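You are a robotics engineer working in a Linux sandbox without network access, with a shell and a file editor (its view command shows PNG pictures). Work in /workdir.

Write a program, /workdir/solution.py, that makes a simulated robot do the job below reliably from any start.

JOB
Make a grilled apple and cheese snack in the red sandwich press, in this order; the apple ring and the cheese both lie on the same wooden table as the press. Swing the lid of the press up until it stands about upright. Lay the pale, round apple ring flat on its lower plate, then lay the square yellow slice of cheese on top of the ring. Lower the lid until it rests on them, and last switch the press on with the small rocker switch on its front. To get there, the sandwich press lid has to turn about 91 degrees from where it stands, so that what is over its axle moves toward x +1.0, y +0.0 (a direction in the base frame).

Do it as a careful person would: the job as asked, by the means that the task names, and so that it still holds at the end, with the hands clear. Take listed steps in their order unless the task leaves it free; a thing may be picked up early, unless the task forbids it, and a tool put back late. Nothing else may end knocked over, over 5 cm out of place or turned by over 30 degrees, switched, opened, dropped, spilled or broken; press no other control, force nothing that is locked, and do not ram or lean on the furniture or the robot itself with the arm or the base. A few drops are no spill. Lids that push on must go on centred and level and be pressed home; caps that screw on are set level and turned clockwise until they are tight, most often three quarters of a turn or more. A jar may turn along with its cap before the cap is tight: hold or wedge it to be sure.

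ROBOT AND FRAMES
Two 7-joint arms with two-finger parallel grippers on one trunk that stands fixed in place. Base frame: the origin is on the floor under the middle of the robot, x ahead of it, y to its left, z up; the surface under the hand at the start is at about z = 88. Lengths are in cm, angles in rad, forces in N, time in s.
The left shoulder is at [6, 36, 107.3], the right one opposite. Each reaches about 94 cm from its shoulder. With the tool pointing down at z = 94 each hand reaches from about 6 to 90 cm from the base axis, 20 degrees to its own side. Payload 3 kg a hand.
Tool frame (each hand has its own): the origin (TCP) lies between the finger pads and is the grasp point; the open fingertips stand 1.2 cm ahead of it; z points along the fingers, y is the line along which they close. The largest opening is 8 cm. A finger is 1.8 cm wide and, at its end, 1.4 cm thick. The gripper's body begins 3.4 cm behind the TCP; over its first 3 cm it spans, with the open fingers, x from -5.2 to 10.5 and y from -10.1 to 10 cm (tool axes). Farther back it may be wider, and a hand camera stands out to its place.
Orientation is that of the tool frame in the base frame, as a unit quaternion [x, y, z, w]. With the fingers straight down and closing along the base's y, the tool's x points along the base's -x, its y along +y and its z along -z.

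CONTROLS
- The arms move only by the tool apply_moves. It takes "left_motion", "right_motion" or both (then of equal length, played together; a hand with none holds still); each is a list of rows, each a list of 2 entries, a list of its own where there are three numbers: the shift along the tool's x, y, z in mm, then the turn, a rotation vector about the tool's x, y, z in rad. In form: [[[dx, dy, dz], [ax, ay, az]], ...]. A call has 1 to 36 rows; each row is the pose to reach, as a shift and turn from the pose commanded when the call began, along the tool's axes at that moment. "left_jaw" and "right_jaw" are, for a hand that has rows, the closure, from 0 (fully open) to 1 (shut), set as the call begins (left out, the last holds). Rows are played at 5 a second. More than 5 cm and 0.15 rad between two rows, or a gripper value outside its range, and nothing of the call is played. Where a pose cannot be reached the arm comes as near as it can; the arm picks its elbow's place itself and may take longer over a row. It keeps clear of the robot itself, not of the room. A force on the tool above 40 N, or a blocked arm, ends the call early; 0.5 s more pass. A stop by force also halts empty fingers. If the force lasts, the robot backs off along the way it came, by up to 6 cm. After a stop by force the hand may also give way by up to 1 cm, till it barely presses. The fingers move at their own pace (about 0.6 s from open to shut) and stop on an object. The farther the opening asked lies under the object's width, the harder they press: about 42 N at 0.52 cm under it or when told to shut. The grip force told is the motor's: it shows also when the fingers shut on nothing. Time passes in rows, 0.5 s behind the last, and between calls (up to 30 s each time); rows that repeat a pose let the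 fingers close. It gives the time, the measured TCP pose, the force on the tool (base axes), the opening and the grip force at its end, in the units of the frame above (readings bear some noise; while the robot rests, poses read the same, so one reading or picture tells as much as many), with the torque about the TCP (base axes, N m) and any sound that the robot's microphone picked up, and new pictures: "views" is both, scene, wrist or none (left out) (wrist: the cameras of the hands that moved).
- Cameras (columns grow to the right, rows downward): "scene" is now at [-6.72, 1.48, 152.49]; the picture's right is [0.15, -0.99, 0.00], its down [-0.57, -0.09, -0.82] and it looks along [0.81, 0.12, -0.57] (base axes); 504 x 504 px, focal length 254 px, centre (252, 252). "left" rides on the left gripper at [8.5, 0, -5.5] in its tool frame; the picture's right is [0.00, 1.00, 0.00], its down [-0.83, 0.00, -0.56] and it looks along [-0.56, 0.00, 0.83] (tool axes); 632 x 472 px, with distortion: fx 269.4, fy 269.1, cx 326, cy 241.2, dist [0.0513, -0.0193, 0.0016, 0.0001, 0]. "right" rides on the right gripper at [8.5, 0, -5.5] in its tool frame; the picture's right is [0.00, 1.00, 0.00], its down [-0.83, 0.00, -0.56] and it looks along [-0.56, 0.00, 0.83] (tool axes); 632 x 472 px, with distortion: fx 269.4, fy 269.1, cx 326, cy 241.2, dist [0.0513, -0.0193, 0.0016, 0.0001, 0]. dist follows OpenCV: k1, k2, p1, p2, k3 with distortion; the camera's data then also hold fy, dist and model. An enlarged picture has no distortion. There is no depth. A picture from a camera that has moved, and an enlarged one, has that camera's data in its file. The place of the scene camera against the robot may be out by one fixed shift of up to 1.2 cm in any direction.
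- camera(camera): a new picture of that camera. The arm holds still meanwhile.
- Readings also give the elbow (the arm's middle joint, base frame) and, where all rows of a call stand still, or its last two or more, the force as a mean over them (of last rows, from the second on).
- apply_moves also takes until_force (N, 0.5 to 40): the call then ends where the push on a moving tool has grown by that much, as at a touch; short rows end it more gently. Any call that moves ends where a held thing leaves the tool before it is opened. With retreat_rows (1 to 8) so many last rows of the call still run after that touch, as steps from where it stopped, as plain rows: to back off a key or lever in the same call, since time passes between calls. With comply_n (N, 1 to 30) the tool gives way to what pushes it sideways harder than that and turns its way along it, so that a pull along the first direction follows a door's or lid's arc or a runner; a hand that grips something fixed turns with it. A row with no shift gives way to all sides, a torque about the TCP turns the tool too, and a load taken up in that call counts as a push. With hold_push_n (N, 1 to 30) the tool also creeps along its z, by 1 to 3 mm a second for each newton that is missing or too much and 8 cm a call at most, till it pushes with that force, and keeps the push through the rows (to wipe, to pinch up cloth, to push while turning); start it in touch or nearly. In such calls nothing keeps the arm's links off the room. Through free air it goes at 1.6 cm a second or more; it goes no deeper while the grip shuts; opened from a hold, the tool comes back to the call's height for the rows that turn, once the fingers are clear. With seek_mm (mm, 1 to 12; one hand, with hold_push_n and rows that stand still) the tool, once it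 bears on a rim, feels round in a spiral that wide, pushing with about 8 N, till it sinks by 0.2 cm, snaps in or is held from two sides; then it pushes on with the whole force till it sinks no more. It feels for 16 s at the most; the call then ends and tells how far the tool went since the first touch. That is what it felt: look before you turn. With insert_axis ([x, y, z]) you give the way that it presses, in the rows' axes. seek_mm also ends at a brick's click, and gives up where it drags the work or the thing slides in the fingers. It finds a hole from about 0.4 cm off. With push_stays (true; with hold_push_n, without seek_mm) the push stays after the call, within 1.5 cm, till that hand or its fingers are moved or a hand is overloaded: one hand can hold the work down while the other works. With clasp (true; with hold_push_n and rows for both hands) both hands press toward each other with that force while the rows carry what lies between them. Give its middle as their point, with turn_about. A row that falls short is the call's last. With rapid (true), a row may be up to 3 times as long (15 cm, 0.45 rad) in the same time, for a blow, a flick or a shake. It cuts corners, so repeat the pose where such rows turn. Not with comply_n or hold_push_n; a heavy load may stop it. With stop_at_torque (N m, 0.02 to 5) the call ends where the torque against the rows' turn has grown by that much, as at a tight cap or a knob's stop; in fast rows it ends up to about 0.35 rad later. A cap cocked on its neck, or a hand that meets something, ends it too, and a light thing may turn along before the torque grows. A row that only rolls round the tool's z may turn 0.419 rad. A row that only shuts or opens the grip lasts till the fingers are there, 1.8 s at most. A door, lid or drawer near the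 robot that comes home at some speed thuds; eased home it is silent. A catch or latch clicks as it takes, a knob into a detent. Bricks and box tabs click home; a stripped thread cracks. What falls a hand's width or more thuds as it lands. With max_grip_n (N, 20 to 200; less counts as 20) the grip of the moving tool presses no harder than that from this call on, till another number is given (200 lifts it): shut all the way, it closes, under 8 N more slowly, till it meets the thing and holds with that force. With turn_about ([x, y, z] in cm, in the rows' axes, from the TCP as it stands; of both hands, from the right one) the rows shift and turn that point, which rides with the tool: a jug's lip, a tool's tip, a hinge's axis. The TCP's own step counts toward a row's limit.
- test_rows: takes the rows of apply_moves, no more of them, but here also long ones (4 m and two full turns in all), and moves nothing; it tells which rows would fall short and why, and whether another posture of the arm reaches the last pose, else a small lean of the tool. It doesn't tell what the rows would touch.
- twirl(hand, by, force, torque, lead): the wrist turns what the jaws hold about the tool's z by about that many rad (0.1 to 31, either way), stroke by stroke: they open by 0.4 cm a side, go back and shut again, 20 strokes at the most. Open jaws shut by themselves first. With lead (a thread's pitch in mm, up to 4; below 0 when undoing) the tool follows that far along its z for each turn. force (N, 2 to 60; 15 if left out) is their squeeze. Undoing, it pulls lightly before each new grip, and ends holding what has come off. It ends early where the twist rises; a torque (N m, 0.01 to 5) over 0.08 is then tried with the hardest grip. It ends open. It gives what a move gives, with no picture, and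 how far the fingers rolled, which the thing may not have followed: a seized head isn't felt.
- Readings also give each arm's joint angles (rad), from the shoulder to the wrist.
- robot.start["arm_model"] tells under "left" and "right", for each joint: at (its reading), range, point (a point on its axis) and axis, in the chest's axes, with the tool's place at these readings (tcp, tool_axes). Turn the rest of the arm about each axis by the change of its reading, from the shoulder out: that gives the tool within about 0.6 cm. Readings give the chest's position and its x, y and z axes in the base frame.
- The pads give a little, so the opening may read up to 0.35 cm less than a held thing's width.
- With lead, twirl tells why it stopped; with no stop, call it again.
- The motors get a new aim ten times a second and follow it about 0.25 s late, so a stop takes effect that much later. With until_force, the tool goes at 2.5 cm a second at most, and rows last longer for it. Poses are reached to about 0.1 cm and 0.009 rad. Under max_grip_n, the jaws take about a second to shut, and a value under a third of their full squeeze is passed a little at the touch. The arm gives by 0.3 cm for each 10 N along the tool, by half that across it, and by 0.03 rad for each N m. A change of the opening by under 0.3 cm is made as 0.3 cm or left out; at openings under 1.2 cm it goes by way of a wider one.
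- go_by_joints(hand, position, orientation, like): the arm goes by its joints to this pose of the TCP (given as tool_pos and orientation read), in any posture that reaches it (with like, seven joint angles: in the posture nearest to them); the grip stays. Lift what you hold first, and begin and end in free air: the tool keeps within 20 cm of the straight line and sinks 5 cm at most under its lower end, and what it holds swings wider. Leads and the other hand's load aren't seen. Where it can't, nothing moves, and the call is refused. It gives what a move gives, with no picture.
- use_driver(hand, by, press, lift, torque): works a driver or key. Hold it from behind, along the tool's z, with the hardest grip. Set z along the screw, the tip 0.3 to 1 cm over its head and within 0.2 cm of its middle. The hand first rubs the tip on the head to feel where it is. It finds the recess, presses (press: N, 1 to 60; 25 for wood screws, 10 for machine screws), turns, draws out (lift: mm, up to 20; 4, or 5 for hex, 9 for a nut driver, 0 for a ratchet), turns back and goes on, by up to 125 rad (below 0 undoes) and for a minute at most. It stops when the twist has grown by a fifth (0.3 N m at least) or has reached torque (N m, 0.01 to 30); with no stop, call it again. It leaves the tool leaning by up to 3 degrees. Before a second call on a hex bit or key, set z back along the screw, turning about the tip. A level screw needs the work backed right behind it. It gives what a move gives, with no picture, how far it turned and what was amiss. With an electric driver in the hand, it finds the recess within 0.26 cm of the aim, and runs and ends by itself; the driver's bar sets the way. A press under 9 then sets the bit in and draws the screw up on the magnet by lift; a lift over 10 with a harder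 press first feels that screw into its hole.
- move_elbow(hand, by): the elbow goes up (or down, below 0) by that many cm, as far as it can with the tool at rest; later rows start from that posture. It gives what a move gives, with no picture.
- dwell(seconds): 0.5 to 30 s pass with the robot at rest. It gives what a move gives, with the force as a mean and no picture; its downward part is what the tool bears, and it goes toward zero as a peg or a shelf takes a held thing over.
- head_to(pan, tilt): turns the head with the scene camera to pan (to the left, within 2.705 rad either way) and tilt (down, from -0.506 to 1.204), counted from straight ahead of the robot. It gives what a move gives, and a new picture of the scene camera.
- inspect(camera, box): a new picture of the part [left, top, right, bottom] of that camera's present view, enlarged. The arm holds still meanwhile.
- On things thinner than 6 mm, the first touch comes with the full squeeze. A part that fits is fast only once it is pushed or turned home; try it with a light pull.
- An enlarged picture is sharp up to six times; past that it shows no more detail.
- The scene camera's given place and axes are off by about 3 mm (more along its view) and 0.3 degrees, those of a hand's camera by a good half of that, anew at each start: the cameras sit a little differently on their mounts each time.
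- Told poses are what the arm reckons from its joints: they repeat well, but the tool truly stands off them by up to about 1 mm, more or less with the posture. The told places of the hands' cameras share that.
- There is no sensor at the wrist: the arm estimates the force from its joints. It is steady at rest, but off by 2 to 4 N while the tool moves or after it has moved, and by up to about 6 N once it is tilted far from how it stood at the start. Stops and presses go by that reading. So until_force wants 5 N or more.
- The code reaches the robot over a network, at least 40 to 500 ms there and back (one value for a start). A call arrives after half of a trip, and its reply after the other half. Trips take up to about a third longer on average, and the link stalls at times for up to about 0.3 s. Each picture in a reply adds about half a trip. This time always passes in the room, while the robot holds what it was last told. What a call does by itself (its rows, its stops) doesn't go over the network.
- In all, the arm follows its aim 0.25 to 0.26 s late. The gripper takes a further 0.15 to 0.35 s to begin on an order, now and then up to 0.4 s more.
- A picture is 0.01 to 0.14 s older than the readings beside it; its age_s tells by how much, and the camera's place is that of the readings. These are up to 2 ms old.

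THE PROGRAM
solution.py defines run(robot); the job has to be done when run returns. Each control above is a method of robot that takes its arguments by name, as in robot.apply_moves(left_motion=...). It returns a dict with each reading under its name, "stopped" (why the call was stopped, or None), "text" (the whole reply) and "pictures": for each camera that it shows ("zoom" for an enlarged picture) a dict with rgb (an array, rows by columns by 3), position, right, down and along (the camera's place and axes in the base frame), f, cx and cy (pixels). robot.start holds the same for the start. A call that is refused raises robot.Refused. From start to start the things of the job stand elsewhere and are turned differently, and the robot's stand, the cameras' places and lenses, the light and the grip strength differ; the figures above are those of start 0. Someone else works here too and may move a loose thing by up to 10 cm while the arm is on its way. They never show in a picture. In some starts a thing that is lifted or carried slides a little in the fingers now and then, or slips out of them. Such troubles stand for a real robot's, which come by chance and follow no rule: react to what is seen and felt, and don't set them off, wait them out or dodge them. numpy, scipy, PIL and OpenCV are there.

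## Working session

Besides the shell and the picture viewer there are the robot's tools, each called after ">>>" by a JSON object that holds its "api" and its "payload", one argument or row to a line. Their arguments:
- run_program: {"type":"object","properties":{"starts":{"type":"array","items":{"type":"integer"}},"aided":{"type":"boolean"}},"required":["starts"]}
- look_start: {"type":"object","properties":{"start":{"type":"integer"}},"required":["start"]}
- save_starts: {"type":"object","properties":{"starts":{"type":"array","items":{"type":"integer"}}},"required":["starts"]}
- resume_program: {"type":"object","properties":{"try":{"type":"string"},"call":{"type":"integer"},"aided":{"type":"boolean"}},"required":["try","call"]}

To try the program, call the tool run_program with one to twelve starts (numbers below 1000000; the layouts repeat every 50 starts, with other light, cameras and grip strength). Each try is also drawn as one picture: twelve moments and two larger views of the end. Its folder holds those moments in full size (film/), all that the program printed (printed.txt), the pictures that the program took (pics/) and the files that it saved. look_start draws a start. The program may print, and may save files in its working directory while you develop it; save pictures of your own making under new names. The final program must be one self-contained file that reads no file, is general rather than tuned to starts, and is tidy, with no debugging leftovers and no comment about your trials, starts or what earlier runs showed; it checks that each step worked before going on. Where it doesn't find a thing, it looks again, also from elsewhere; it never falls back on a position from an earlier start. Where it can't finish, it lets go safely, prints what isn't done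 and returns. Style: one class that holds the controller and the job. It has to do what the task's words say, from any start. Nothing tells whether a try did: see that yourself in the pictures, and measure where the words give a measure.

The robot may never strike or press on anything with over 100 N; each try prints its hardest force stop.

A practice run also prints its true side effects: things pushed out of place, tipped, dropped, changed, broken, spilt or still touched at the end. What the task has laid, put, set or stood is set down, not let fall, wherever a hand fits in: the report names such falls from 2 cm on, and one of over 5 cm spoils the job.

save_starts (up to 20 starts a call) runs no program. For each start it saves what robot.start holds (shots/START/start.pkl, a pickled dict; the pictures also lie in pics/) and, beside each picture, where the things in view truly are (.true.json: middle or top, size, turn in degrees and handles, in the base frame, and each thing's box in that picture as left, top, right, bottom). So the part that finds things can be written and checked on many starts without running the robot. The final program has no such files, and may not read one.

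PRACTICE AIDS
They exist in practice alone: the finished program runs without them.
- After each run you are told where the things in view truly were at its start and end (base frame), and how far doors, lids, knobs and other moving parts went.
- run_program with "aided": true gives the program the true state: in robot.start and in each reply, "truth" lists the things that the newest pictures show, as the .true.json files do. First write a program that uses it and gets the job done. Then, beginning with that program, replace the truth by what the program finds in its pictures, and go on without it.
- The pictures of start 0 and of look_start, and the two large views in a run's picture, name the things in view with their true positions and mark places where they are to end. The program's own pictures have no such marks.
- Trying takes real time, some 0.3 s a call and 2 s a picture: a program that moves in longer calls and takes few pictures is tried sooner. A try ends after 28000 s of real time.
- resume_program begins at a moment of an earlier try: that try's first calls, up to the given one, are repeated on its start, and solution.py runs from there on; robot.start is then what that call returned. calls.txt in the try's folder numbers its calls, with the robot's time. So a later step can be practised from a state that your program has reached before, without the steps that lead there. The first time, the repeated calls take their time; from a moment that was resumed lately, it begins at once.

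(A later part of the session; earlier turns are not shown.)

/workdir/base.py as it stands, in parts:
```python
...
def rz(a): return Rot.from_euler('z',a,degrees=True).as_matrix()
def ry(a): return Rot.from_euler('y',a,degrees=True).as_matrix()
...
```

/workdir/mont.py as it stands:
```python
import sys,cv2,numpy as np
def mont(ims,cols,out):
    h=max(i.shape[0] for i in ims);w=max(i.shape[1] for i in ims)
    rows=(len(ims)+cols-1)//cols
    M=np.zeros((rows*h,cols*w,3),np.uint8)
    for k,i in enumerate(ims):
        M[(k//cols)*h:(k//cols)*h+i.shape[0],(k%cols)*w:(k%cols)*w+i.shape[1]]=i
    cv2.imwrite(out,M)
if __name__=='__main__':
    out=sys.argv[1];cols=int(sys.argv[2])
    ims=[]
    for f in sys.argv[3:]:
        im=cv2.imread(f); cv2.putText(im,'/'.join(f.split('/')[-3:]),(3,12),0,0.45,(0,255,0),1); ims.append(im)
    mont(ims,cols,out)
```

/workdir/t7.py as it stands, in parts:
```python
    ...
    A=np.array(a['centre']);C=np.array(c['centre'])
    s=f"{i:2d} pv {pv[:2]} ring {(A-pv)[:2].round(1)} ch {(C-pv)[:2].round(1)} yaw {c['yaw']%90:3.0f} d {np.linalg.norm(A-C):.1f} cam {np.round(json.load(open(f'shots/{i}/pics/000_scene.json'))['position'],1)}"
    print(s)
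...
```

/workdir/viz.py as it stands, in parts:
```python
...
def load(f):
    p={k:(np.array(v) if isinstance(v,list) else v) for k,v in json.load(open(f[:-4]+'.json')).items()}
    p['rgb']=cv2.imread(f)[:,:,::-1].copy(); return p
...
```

View /workdir/v/a.png

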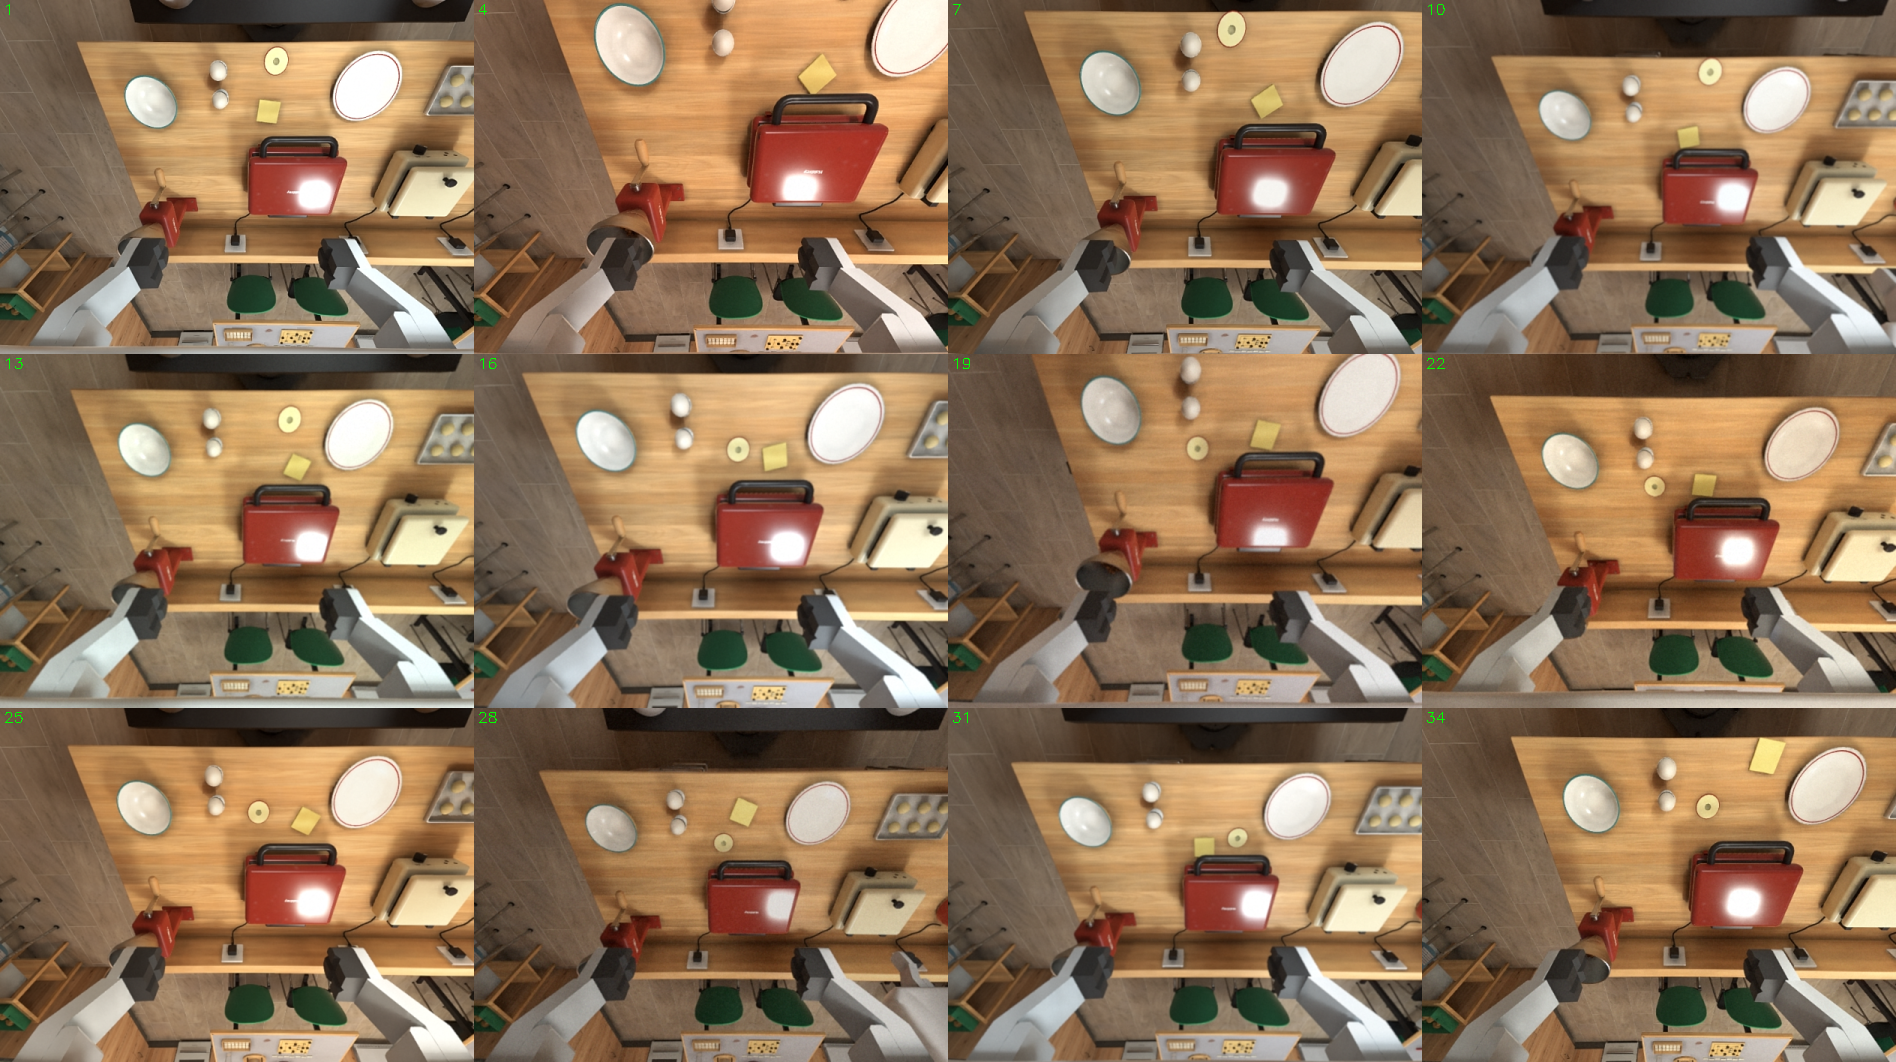

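```bash
cd /workdir; d=runs/005_start0/pics; python3 - <<'EOF'
import cv2,numpy as np
from mont import mont
ims=[]
for i in [41,43,45,47,48,49,51,52,56,60,63,67]:
    im=cv2.imread(f'runs/005_start0/pics/{i:03d}_right.png'); im=cv2.resize(im,None,fx=.75,fy=.75,interpolation=cv2.INTER_AREA); cv2.putText(im,str(i),(3,14),0,.5,(0,255,0),1); ims.append(im)
mont(ims,4,'v/a.png')
EOF
cat ex3.py; cat ex2.py
```

```text
def run(robot):
    b=B(robot)
    T={t['name']:t for t in robot.camera(camera='scene')['truth']}
    px,py,pz=84.4,5,95.1
    def st(r): print([ (t['name'],t.get('now'),t['centre'],t.get('tilt'),t.get('yaw')) for t in r['truth'] if t['name'] in('sandwich press lid','apple ring','raclette cheese')])
    b.go('right',[((44,5,110),ori())])
    for name,z,yaw in(('apple ring',93.8,0),('raclette cheese',94.4,12)):
        T={t['name']:t for t in robot.camera(camera='scene')['truth']+robot.camera(camera='right')['truth']}
        x,y,_=T[name]['centre']; R=ori(90,yaw)
        b.go('right',[((x,y,102),R),((x,y,94),R)],jaw=0,hold=1)
        T={t['name']:t for t in robot.camera(camera='right')['truth']}
        x,y,_=T[name]['centre']
        b.go('right',[((x,y,94),R),((x,y,89.4),R)],step=1,hold=2,views='wrist')
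        b.go('right',[((x,y,89.4),R)],jaw=1,max_grip_n=20,hold=7,views='wrist')
        st(b.go('right',[((x,y,97),R)],step=2,hold=2,views='wrist'))
        R=ori(90,0)
        st(b.go('right',[((px-13.5,py,97.5),R)],step=2,hold=2,views='wrist'))
        st(b.go('right',[((px-13.5,py,z+1.5),R)],step=.5,hold=2,views='wrist'))
        st(b.go('right',[((px-13.5,py,z+1.5),R)],jaw=0,hold=5,views='wrist'))
        st(b.go('right',[((px-13.5,py,103),R)],step=2,hold=2,views='wrist'))
        b.go('right',[((px-35,py,108),R)])
    b.go('right',[((px-28,py-30,125),ori(90,0)),((px-26,py-28,106),ori(55,90))])
    def bar(f,dy=6): return np.array([px,py+dy,pz])+ry(f)@np.array([-30.1,0,1.4])
    def O(f): return ori(np.interp(f,[0,40,100],[55,55,30]),0,90)
    R=O(100)
    b.go('left',[(bar(100)-15*R[:,2],R)],jaw=.5)
    b.go('left',[(bar(100)+.2*R[:,2],R)],step=2,hold=2,views='wrist')
    b.go('left',[(bar(100)+.2*R[:,2],R)],jaw=1-2.55/8,hold=4)
    for f0,f1 in [(100,95),(95,85),(85,70),(70,40),(40,10)]:
        way=[(bar(f)+.2*O(f)[:,2],O(f)) for f in np.linspace(f0,f1,8)[1:]]
        st(b.go('left',way,hold=2,views='wrist'))
    way=[(bar(f)+.2*O(f)[:,2],O(f)) for f in np.linspace(10,0,12)[1:]]
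    st(b.go('left',way,jaw=1-3.6/8,hold=2,views='both'))
    R=O(0)
    st(b.go('left',[(bar(0)-10*R[:,2],R)],jaw=.45,step=2,views='both'))
    b.go('left',[((45,30,135),ori())])
    b.pic('right','side',[200,150,450,340])
def run(robot):
    b=B(robot)
    px,py,pz=b.truth['sandwich press lid']['pivot']
    def bar(f,dy=5): return np.array([px,py+dy,pz])+ry(f)@np.array([-30.1,0,1.4])
    def lid(r): print([ (t['name'],t.get('now'),t['centre']) for t in r['truth'] if t['name'] in('sandwich press lid','sandwich press')])
    b.go('right',[((px-28,py-30,125),ori(90,0)),((px-26,py-18,112),ori(62,90))])
    b.pic('right','side0',[150,130,500,400])
    R=ori(55,0,90); z=R[:,2]
    b.go('left',[(bar(0)-12*z,R)],jaw=0.5)
    b.go('left',[(bar(0)-4*z,R)])
    b.pic('left','l0'); b.pic('right','side1',[150,130,500,400])
    b.go('left',[(bar(0)+.2*z,R)],until_force=8,step=1)
    b.pic('left','l1');b.pic('right','side2',[150,130,500,400])
    b.go('left',[(bar(0)+.2*z,R)],jaw=1,max_grip_n=20,hold=5)
    w=b.last['left_grip_width']
    b.go('left',[(bar(0)+.2*z,R)],jaw=1-(w+.5)/8,hold=3)
    for f0,f1 in [(0,5),(5,15),(15,30),(30,45),(45,60),(60,75),(75,85),(85,91)]:
        way=[]
        for f in np.linspace(f0,f1,6)[1:]:
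            R=ori(55-max(0,f-45)/46*12,0,90); way.append((bar(f)+.2*R[:,2],R))
        r=b.go('left',way,hold=3,views='scene'); lid(r)
    r=b.go('left',[way[-1]],jaw=.4,hold=8,views='scene'); lid(r)
    r=b.go('left',[(bar(91)-8*R[:,2],R)],hold=3,views='scene'); lid(r)
    b.pic('right','side3')
    b.go('left',[((45,30,135),ori())])
    b.go('right',[((px-30,py-18,125),ori(80,30)),((px-22,py,112),ori(90))])
    b.pic('right','top')
    b.pic('scene','s1',[210,160,350,320])
    b.go('right',[((px-40,py,105),ori(65))])
    b.pic('right','front')
    lid(robot.camera(camera='scene'))
```

View /workdir/v/a.png

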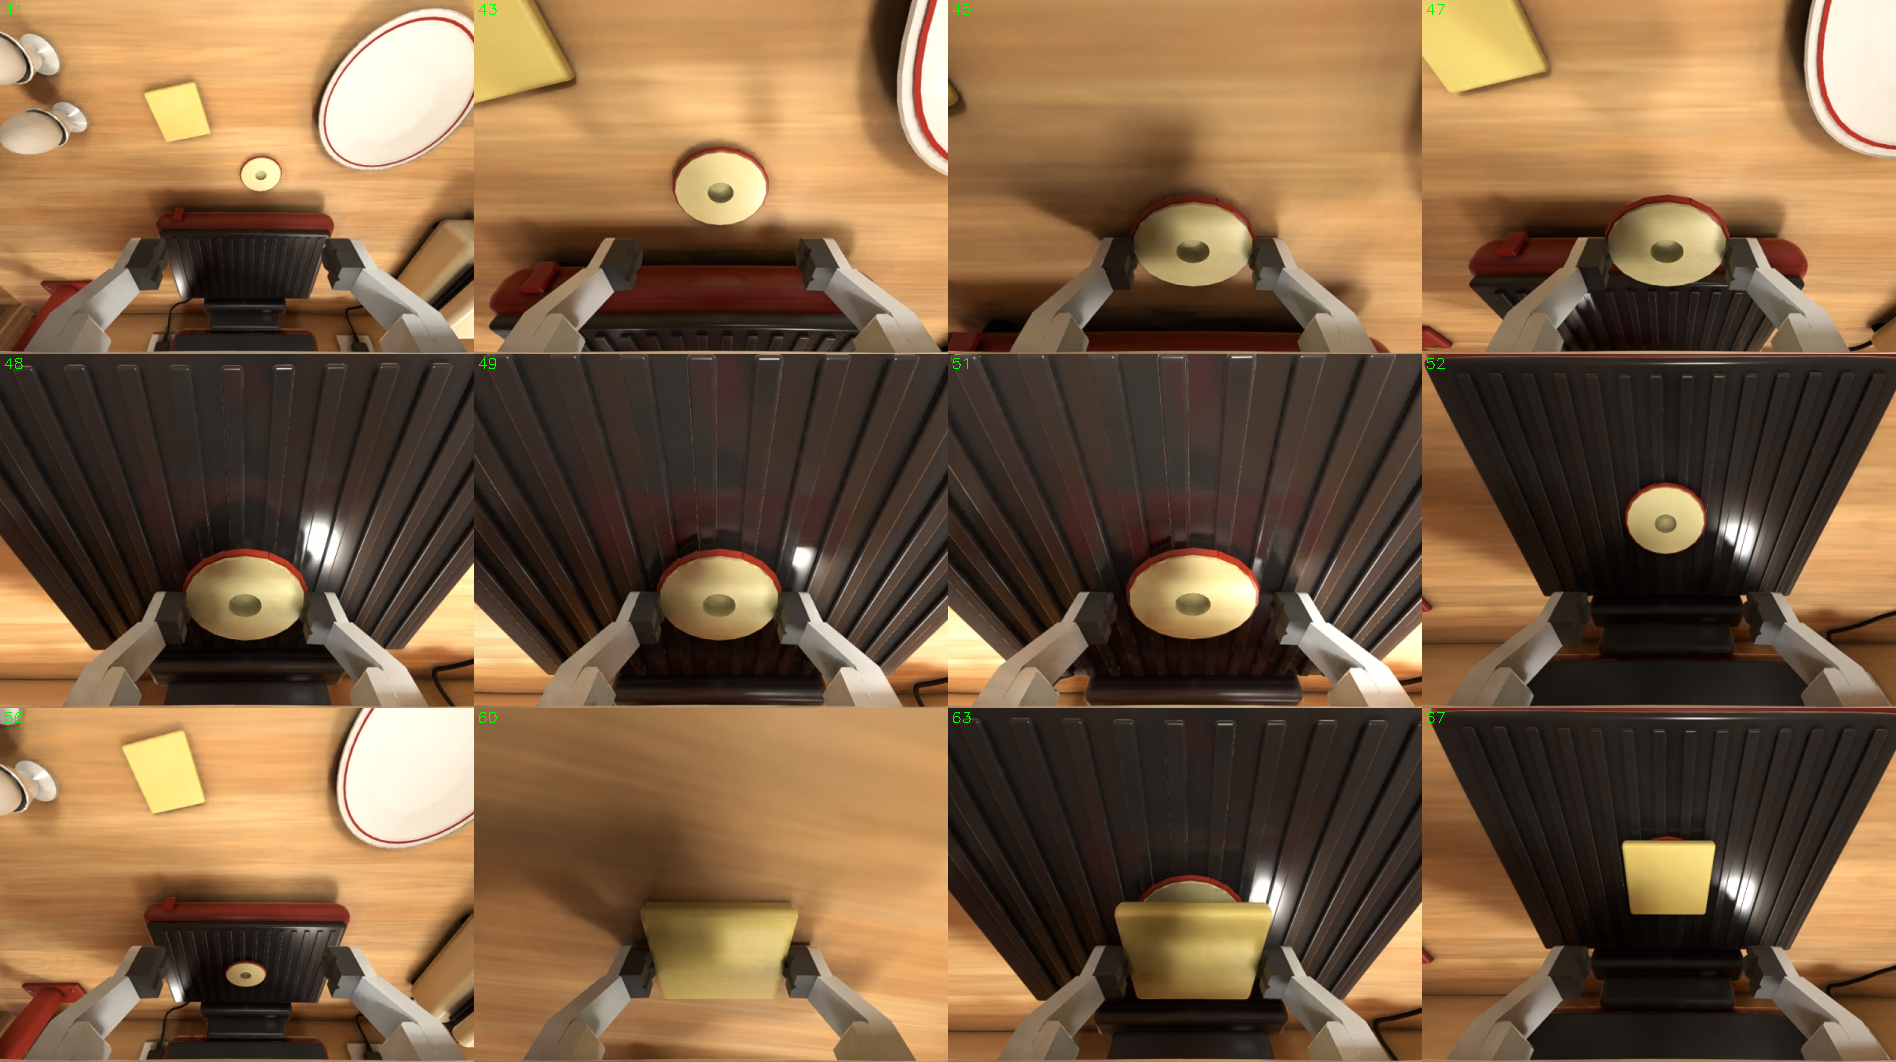

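```bash
cd /workdir; cat > per.py <<'EOF'
import numpy as np, cv2
from scipy.optimize import least_squares
from base import rx,ry,rz,ori
HINGE=np.array([0,0,95.1])
# lo, hi, rounding, on lid, red
PARTS=[((-24.95,-14.6,88.9),(-2,14.6,92.7),1.2,0,1),
       ((-23.9,-13.7,92.0),(-3.1,13.7,93.8),.3,0,0),
       ((-24.95,-14.6,95.5),(-2,14.6,99.6),1.4,1,1),
       ((-23.9,-13.7,94.75),(-3.1,13.7,96.5),.3,1,0),
       ((-31.2,-10,95.4),(-29,10,97.6),1.1,1,0),
       ((-30,8.9,95.7),(-23,11.1,97.9),1.1,1,0),
       ((-30,-11.1,95.7),(-23,-8.9,97.9),1.1,1,0)]
def lens(p): return np.array([[p['f'],0,p['cx']-.5],[0,p.get('fy',p['f']),p['cy']-.5],[0,0,1]]),np.array(p.get('dist',np.zeros(5)),float)
def rays(p,uv):
    xy=cv2.undistortPoints(np.asarray(uv,float).reshape(-1,1,2),*lens(p))[:,0]
    d=np.c_[xy,np.ones(len(xy))]@np.array([p['right'],p['down'],p['along']])
    return d/np.linalg.norm(d,axis=1)[:,None]
def hsv(p):
    h,s,v=cv2.split(cv2.cvtColor(cv2.GaussianBlur(p['rgb'].astype(np.float32)/255,(0,0),.7),cv2.COLOR_RGB2HSV))
    return (h+180)%360-180,s,v
def classes(p):
    h,s,v=hsv(p)
    c=np.zeros(h.shape,np.uint8)
    c[(s>.3)&(h>18)&(h<70)&(v>.15)]=1
    c[(s>.4)&(abs(h)<=18)&(v>.12)]=2
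    return cv2.medianBlur(c,3)
def part_sdf(P,pose,parts=PARTS):
    """P: (parts,n,3) or (n,3)"""
    x,y,yaw,lid=pose
    Q=(P-[x,y,0])@rz(yaw)
    lo,hi,r,on=(np.array([q[k] for q in parts],float) for k in range(4))
    Q=np.where(on[:,None,None]>0,(Q-HINGE)@ry(lid)+HINGE,Q)
    q=abs(Q-((lo+hi)/2)[:,None])-((hi-lo)/2-r[:,None])[:,None]
    return np.linalg.norm(np.maximum(q,0),axis=-1)+np.minimum(q.max(-1),0)-r[:,None]
def edges(p):
    c=classes(p); out=[];kind=[]
    for a,b,off in((c[:,:-1],c[:,1:],(.5,0)),(c[:-1],c[1:],(0,.5))):
        v,u=np.nonzero(a!=b); out.append(np.c_[u,v]+off); kind.append(a[v,u]+b[v,u])
    return np.concatenate(out),np.concatenate(kind)
def graze(o,d,pose,parts=PARTS):
    lo=np.zeros((len(parts),len(d))); hi=lo+160
    for _ in range(12):
        m=(lo+hi)/2
        rising=part_sdf(o+d*(m+.01)[...,None],pose,parts)>part_sdf(o+d*m[...,None],pose,parts)
        lo,hi=np.where(rising,lo,m),np.where(rising,m,hi)
    P=o+d*m[...,None]
    return P,part_sdf(P,pose,parts)
def gather(pics,pose,n=900):
    O,D,K,U=[],[],[],[]
    for p in pics:
        uv,k=edges(p); d=rays(p,uv); o=np.array(p['position'],float)
        c=np.array([pose[0],pose[1],0])+rz(pose[2])@np.array([-13,0,95+12*np.sin(np.radians(pose[3]))])
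        near=np.linalg.norm(np.cross(c-o,d),axis=1)<26
        uv,k,d=uv[near],k[near],d[near]
        s=max(1,len(d)//(2*n)); uv,k,d=uv[::s],k[::s],d[::s]
        ok=abs(graze(o,d,pose)[1]).min(0)<2.5
        O.append(np.tile(o,(ok.sum(),1)));D.append(d[ok]);K.append(k[ok]);U.append(uv[ok])
    return np.concatenate(O),np.concatenate(D),np.concatenate(K),np.concatenate(U)
def match(o,d,k,pose,parts=PARTS):
    P,s=graze(o,d,pose,parts)
    red=np.array([q[4] for q in parts],bool)[:,None]
    allowed=np.where(red,k>=2,k<=2)
    j=np.where(allowed,abs(s),9).argmin(0); i=np.arange(len(d))
    return P[j,i],j,s[j,i]
def fit(pics,pose,scales=(1,.6,.4,.25,.15,.1,.1,.1)):
    pose=np.array(pose,float); o,d,k,uv=gather(pics,pose)
    for sc in scales:
        P,j,s=match(o,d,k,pose); i=np.arange(len(d))
        w=1/(1+(s/sc)**2)**2
        J=np.stack([(part_sdf(P,pose+e)[j,i]-s)/.01 for e in np.eye(4)*.01],1)
        pose-=np.linalg.solve((J.T*w)@J+np.eye(4)*.3,(J.T*w)@s)
    return pose,(uv,j,s,k)
EOF
cat > t8.py <<'EOF'
from per import *
from viz import load
from t7 import truth
from mont import mont
import time
def show(p,uv,j,s,z=2):
    im=cv2.resize(p['rgb'][:,:,::-1],None,fx=z,fy=z,interpolation=cv2.INTER_CUBIC)
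    for (u,v),e in zip(uv,s):
        c=(0,255,0) if abs(e)<.1 else (0,255,255) if 0<e<.4 else (255,255,0) if -.4<e<0 else (255,0,255)
        cv2.circle(im,(int((u+.5)*z),int((v+.5)*z)),1,c,-1)
    return im
if __name__=='__main__':
    ims=[]
    for f,pose in [('shots/4/pics/000_right.png',(74.4,0,0,0)),('runs/003_start0/pics/001_zoom.png',(84.4,5,0,0)),('runs/003_start0/pics/004_right.png',(84.4,5,0,0)),('runs/005_start0/pics/041_right.png',(84.4,5,0,100))]:
        p=load(f); t=time.time()
        q,(uv,j,s,k)=fit([p],pose); print(f,(q-pose).round(2),len(s),(abs(s)<.15).sum(),time.time()-t)
        ims.append(show(p,uv,j,s,1.5))
    mont(ims,2,'v/a.png')
EOF
python3 t8.py
```

```text
shots/4/pics/000_right.png [-0.01  0.06  0.04  1.11] 1392 440 0.42353272438049316
runs/003_start0/pics/001_zoom.png [ 1.06 -0.92 -1.67 -0.49] 1592 311 0.3981807231903076
runs/003_start0/pics/004_right.png [ 0.25 -0.08 -0.35  0.65] 1106 382 0.29009175300598145
runs/005_start0/pics/041_right.png [ 0.59  0.24 -0.48 -2.06] 1480 293 0.38359618186950684
```

View /workdir/v/a.png

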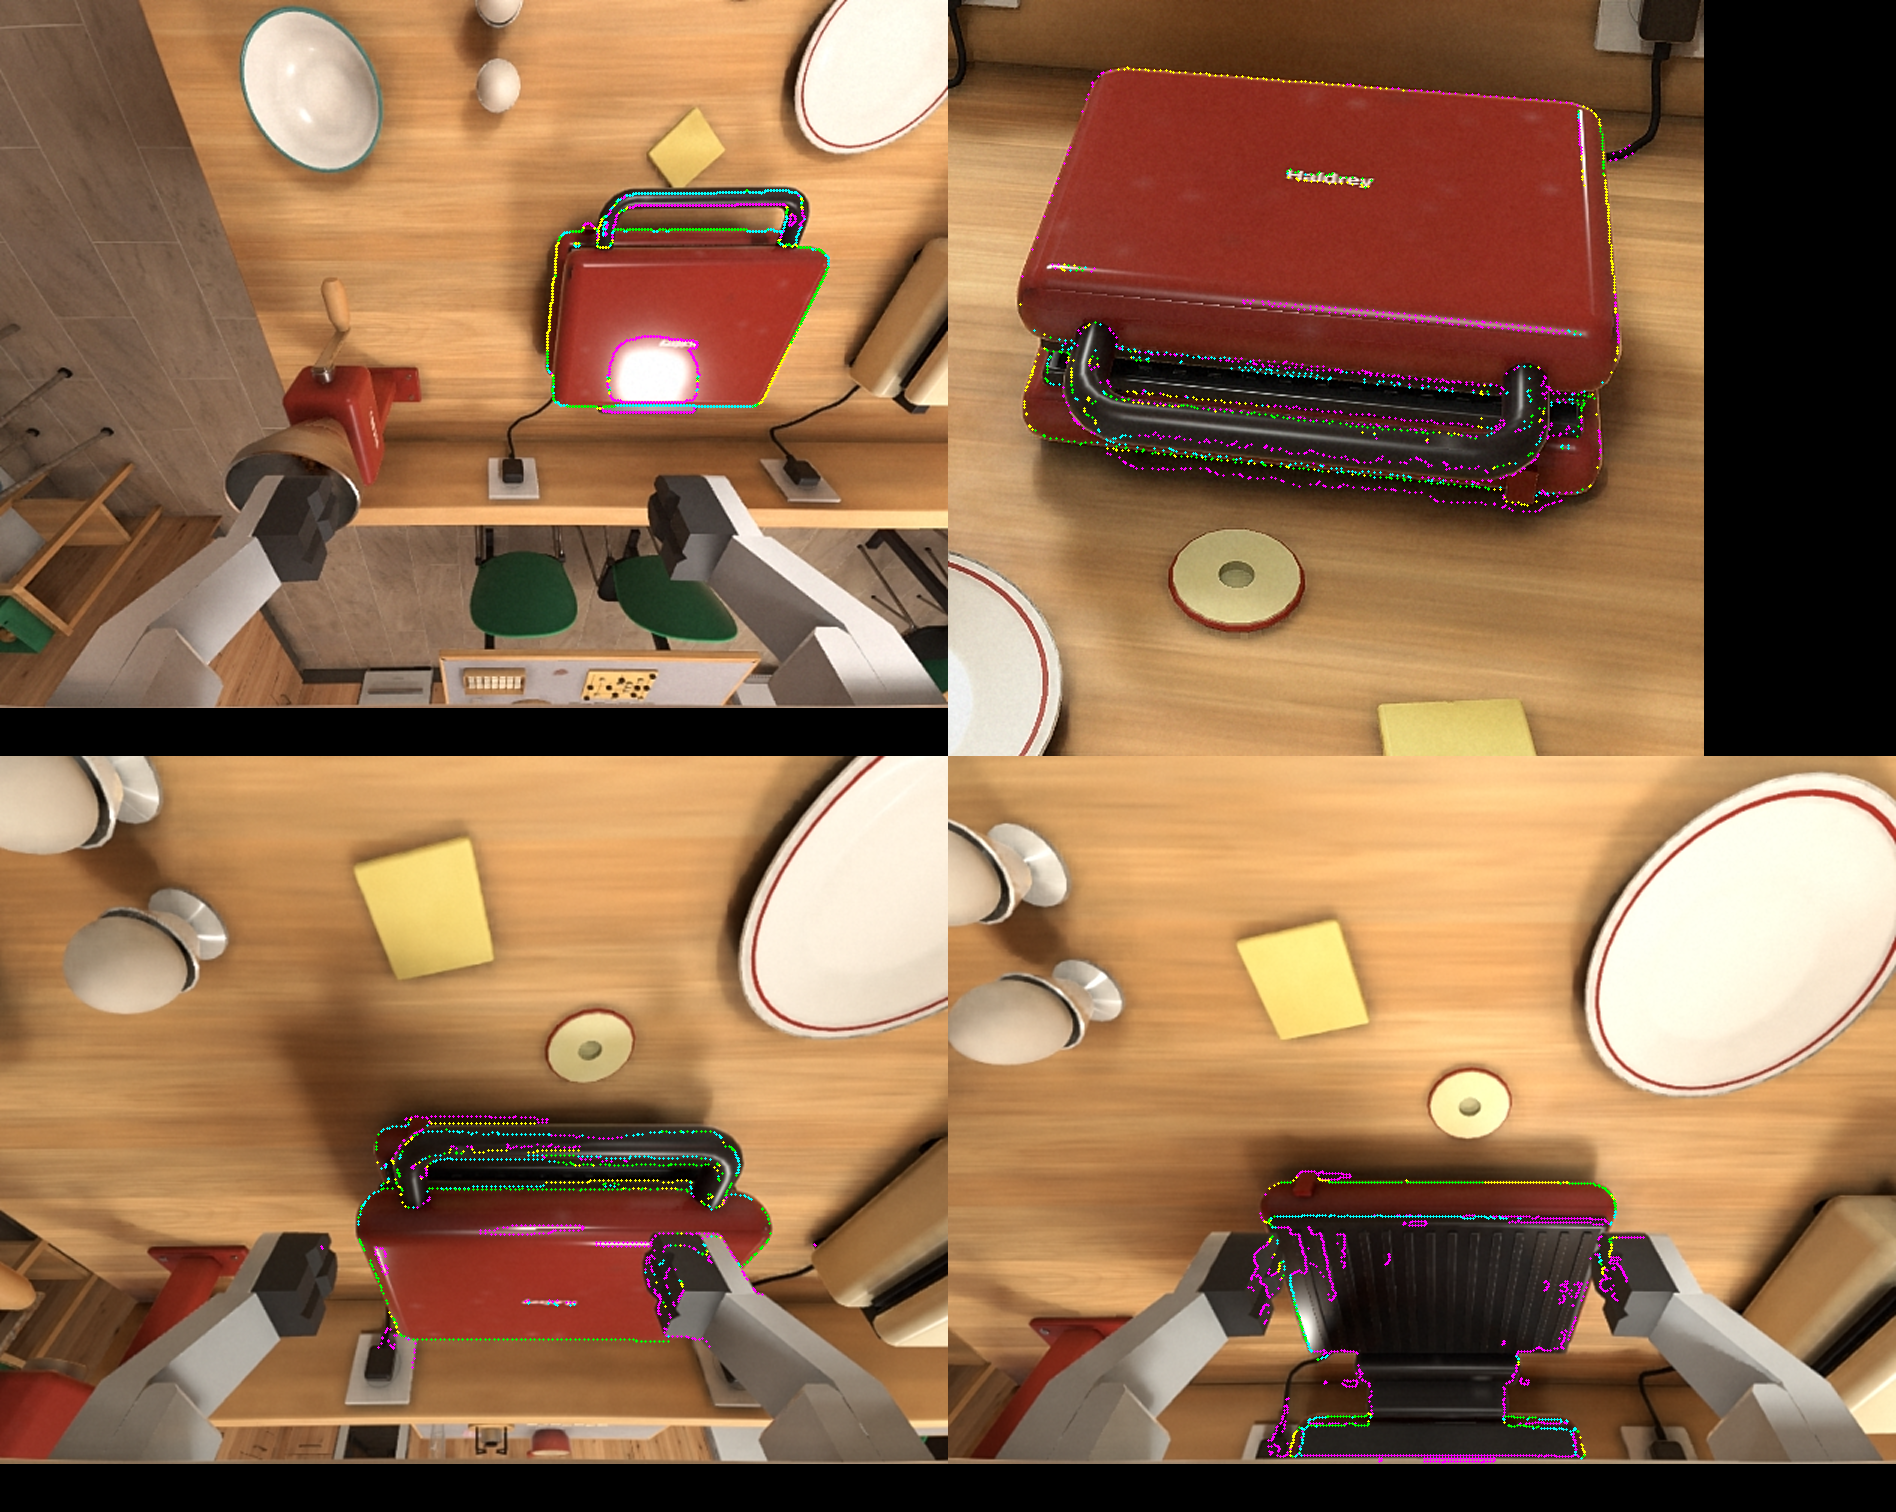

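```bash
cd /workdir; cat > per.py <<'EOF'
import numpy as np, cv2
from scipy.optimize import least_squares
from base import rx,ry,rz,ori
HINGE=np.array([0,0,95.1])
# lo, hi, rounding, on lid, red
PARTS=[((-24.95,-14.6,88.9),(-2,14.6,92.7),1.2,0,1),
       ((-23.9,-13.7,92.0),(-3.1,13.7,93.8),.3,0,0),
       ((-24.95,-14.6,95.5),(-2,14.6,99.6),1.4,1,1),
       ((-23.9,-13.7,94.75),(-3.1,13.7,96.5),.3,1,0),
       ((-31.2,-10,95.4),(-29,10,97.6),1.1,1,0),
       ((-30,8.9,95.7),(-23,11.1,97.9),1.1,1,0),
       ((-30,-11.1,95.7),(-23,-8.9,97.9),1.1,1,0)]
def lens(p): return np.array([[p['f'],0,p['cx']-.5],[0,p.get('fy',p['f']),p['cy']-.5],[0,0,1]]),np.array(p.get('dist',np.zeros(5)),float)
def rays(p,uv):
    xy=cv2.undistortPoints(np.asarray(uv,float).reshape(-1,1,2),*lens(p))[:,0]
    d=np.c_[xy,np.ones(len(xy))]@np.array([p['right'],p['down'],p['along']])
    return d/np.linalg.norm(d,axis=1)[:,None]
def part_sdf(P,pose,parts=PARTS):
    """P: (parts,n,3) or (n,3)"""
    x,y,yaw,lid=pose
    Q=(P-[x,y,0])@rz(yaw)
    lo,hi,r,on=(np.array([q[k] for q in parts],float) for k in range(4))
    Q=np.where(on[:,None,None]>0,(Q-HINGE)@ry(lid)+HINGE,Q)
    q=abs(Q-((lo+hi)/2)[:,None])-((hi-lo)/2-r[:,None])[:,None]
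    return np.linalg.norm(np.maximum(q,0),axis=-1)+np.minimum(q.max(-1),0)-r[:,None]
def sample(im,uv): return cv2.remap(im,uv[None].astype(np.float32),None,cv2.INTER_LINEAR,borderMode=cv2.BORDER_REPLICATE)[0]
def edges(p):
    im=cv2.GaussianBlur(p['rgb'].astype(np.float32),(0,0),.8)
    gx,gy=cv2.Sobel(im,-1,1,0),cv2.Sobel(im,-1,0,1)
    v,u=np.nonzero(cv2.Canny(gx.astype(np.int16),gy.astype(np.int16),25,50,L2gradient=True))
    size=np.hypot(gx,gy); ch=size[v,u].argmax(1); size=size.max(2)
    n=np.c_[gx[v,u,ch],gy[v,u,ch]]; n/=np.linalg.norm(n,axis=1)[:,None]+1e-9
    uv=np.c_[u,v].astype(float)[:30000]; n=n[:30000]
    a,b,c=(sample(size,uv+k*n) for k in(-1,0,1))
    uv+=n*np.clip((a-c)/np.minimum(2*(a-2*b+c),-1e-6),-.7,.7)[:,None]
    out=[]
    for m in(n,-n):
        i,o=sample(im,uv-2.5*m),sample(im,uv+2.5*m)
        red=lambda c:(c[:,0]>30)&(c[:,1]<.58*c[:,0])&(c[:,1]-c[:,2]<.28*(c[:,0]-c[:,2]))
        kr=red(i)&~red(o)&(o[:,1]>i[:,1]+8)
        kb=(i[:,0]<110)&(i[:,0]-i[:,1]<22)&(o[:,0]-o[:,1]>i[:,0]-i[:,1]+12)&(o[:,0]>i[:,0]+15)
        k=kr|kb; out.append((uv[k],m[k],kr[k]))
    return [np.concatenate(x) for x in zip(*out)]
def graze(o,d,pose,parts=PARTS):
    lo=np.zeros((len(parts),len(d))); hi=lo+160
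    for _ in range(12):
        m=(lo+hi)/2
        rising=part_sdf(o+d*(m+.01)[...,None],pose,parts)>part_sdf(o+d*m[...,None],pose,parts)
        lo,hi=np.where(rising,lo,m),np.where(rising,m,hi)
    P=o+d*m[...,None]
    return P,part_sdf(P,pose,parts)
def gather(pics,pose,n=900):
    out=[]
    for p in pics:
        uv,m,k=edges(p); d=rays(p,uv); N=rays(p,uv+m)-d
        T=rays(p,uv+m[:,::-1]*[1,-1])-d; T=np.cross(T,d); T/=np.linalg.norm(T,axis=1)[:,None]; N=T*np.sign((T*N).sum(1))[:,None]
        o=np.tile(np.array(p['position'],float),(len(d),1))
        c=np.array([pose[0],pose[1],0])+rz(pose[2])@np.array([-13,0,95+12*np.sin(np.radians(pose[3]))])
        i=np.flatnonzero(np.linalg.norm(np.cross(c-o,d),axis=1)<28)
        i=i[::max(1,len(i)//(2*n))]
        i=i[abs(graze(o[i],d[i],pose)[1]).min(0)<2.5]
        out.append((o[i],d[i],N[i],k[i],uv[i]))
    return [np.concatenate(x) for x in zip(*out)]
def match(o,d,N,k,pose,parts=PARTS):
    P,s=graze(o,d,pose,parts)
    red=np.array([q[4] for q in parts],bool)[:,None]
    facing=part_sdf(P+N*(1-s)[...,None],pose,parts)>.8
    s=np.where((red==k)&facing,s,9)
    j=abs(s).argmin(0); i=np.arange(len(d))
    return P[j,i]+N*(.3-s[j,i])[:,None],j,s[j,i]
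def fit(pics,pose,scales=(1,.6,.4,.25,.15,.1,.1,.1)):
    pose=np.array(pose,float); o,d,N,k,uv=gather(pics,pose)
    for sc in scales:
        P,j,s=match(o,d,N,k,pose); i=np.arange(len(d))
        w=1/(1+(s/sc)**2)**2
        J=np.stack([(part_sdf(P,pose+e)-part_sdf(P,pose))[j,i]/.01 for e in np.eye(4)*.01],1)
        pose-=np.linalg.solve((J.T*w)@J+np.eye(4)*.3,(J.T*w)@s)
    return pose,(uv,j,s,k)
EOF
python3 t8.py
```

```text
shots/4/pics/000_right.png [-0.31  0.28  0.62  1.13] 981 555 0.37065982818603516
runs/003_start0/pics/001_zoom.png [-0.56  0.28  1.19  2.5 ] 1902 264 0.549699068069458
runs/003_start0/pics/004_right.png [0.05 0.09 0.12 0.97] 1548 477 0.5180163383483887
runs/005_start0/pics/041_right.png [ 0.68  0.02 -0.06 -3.8 ] 1505 497 0.47922515869140625
```

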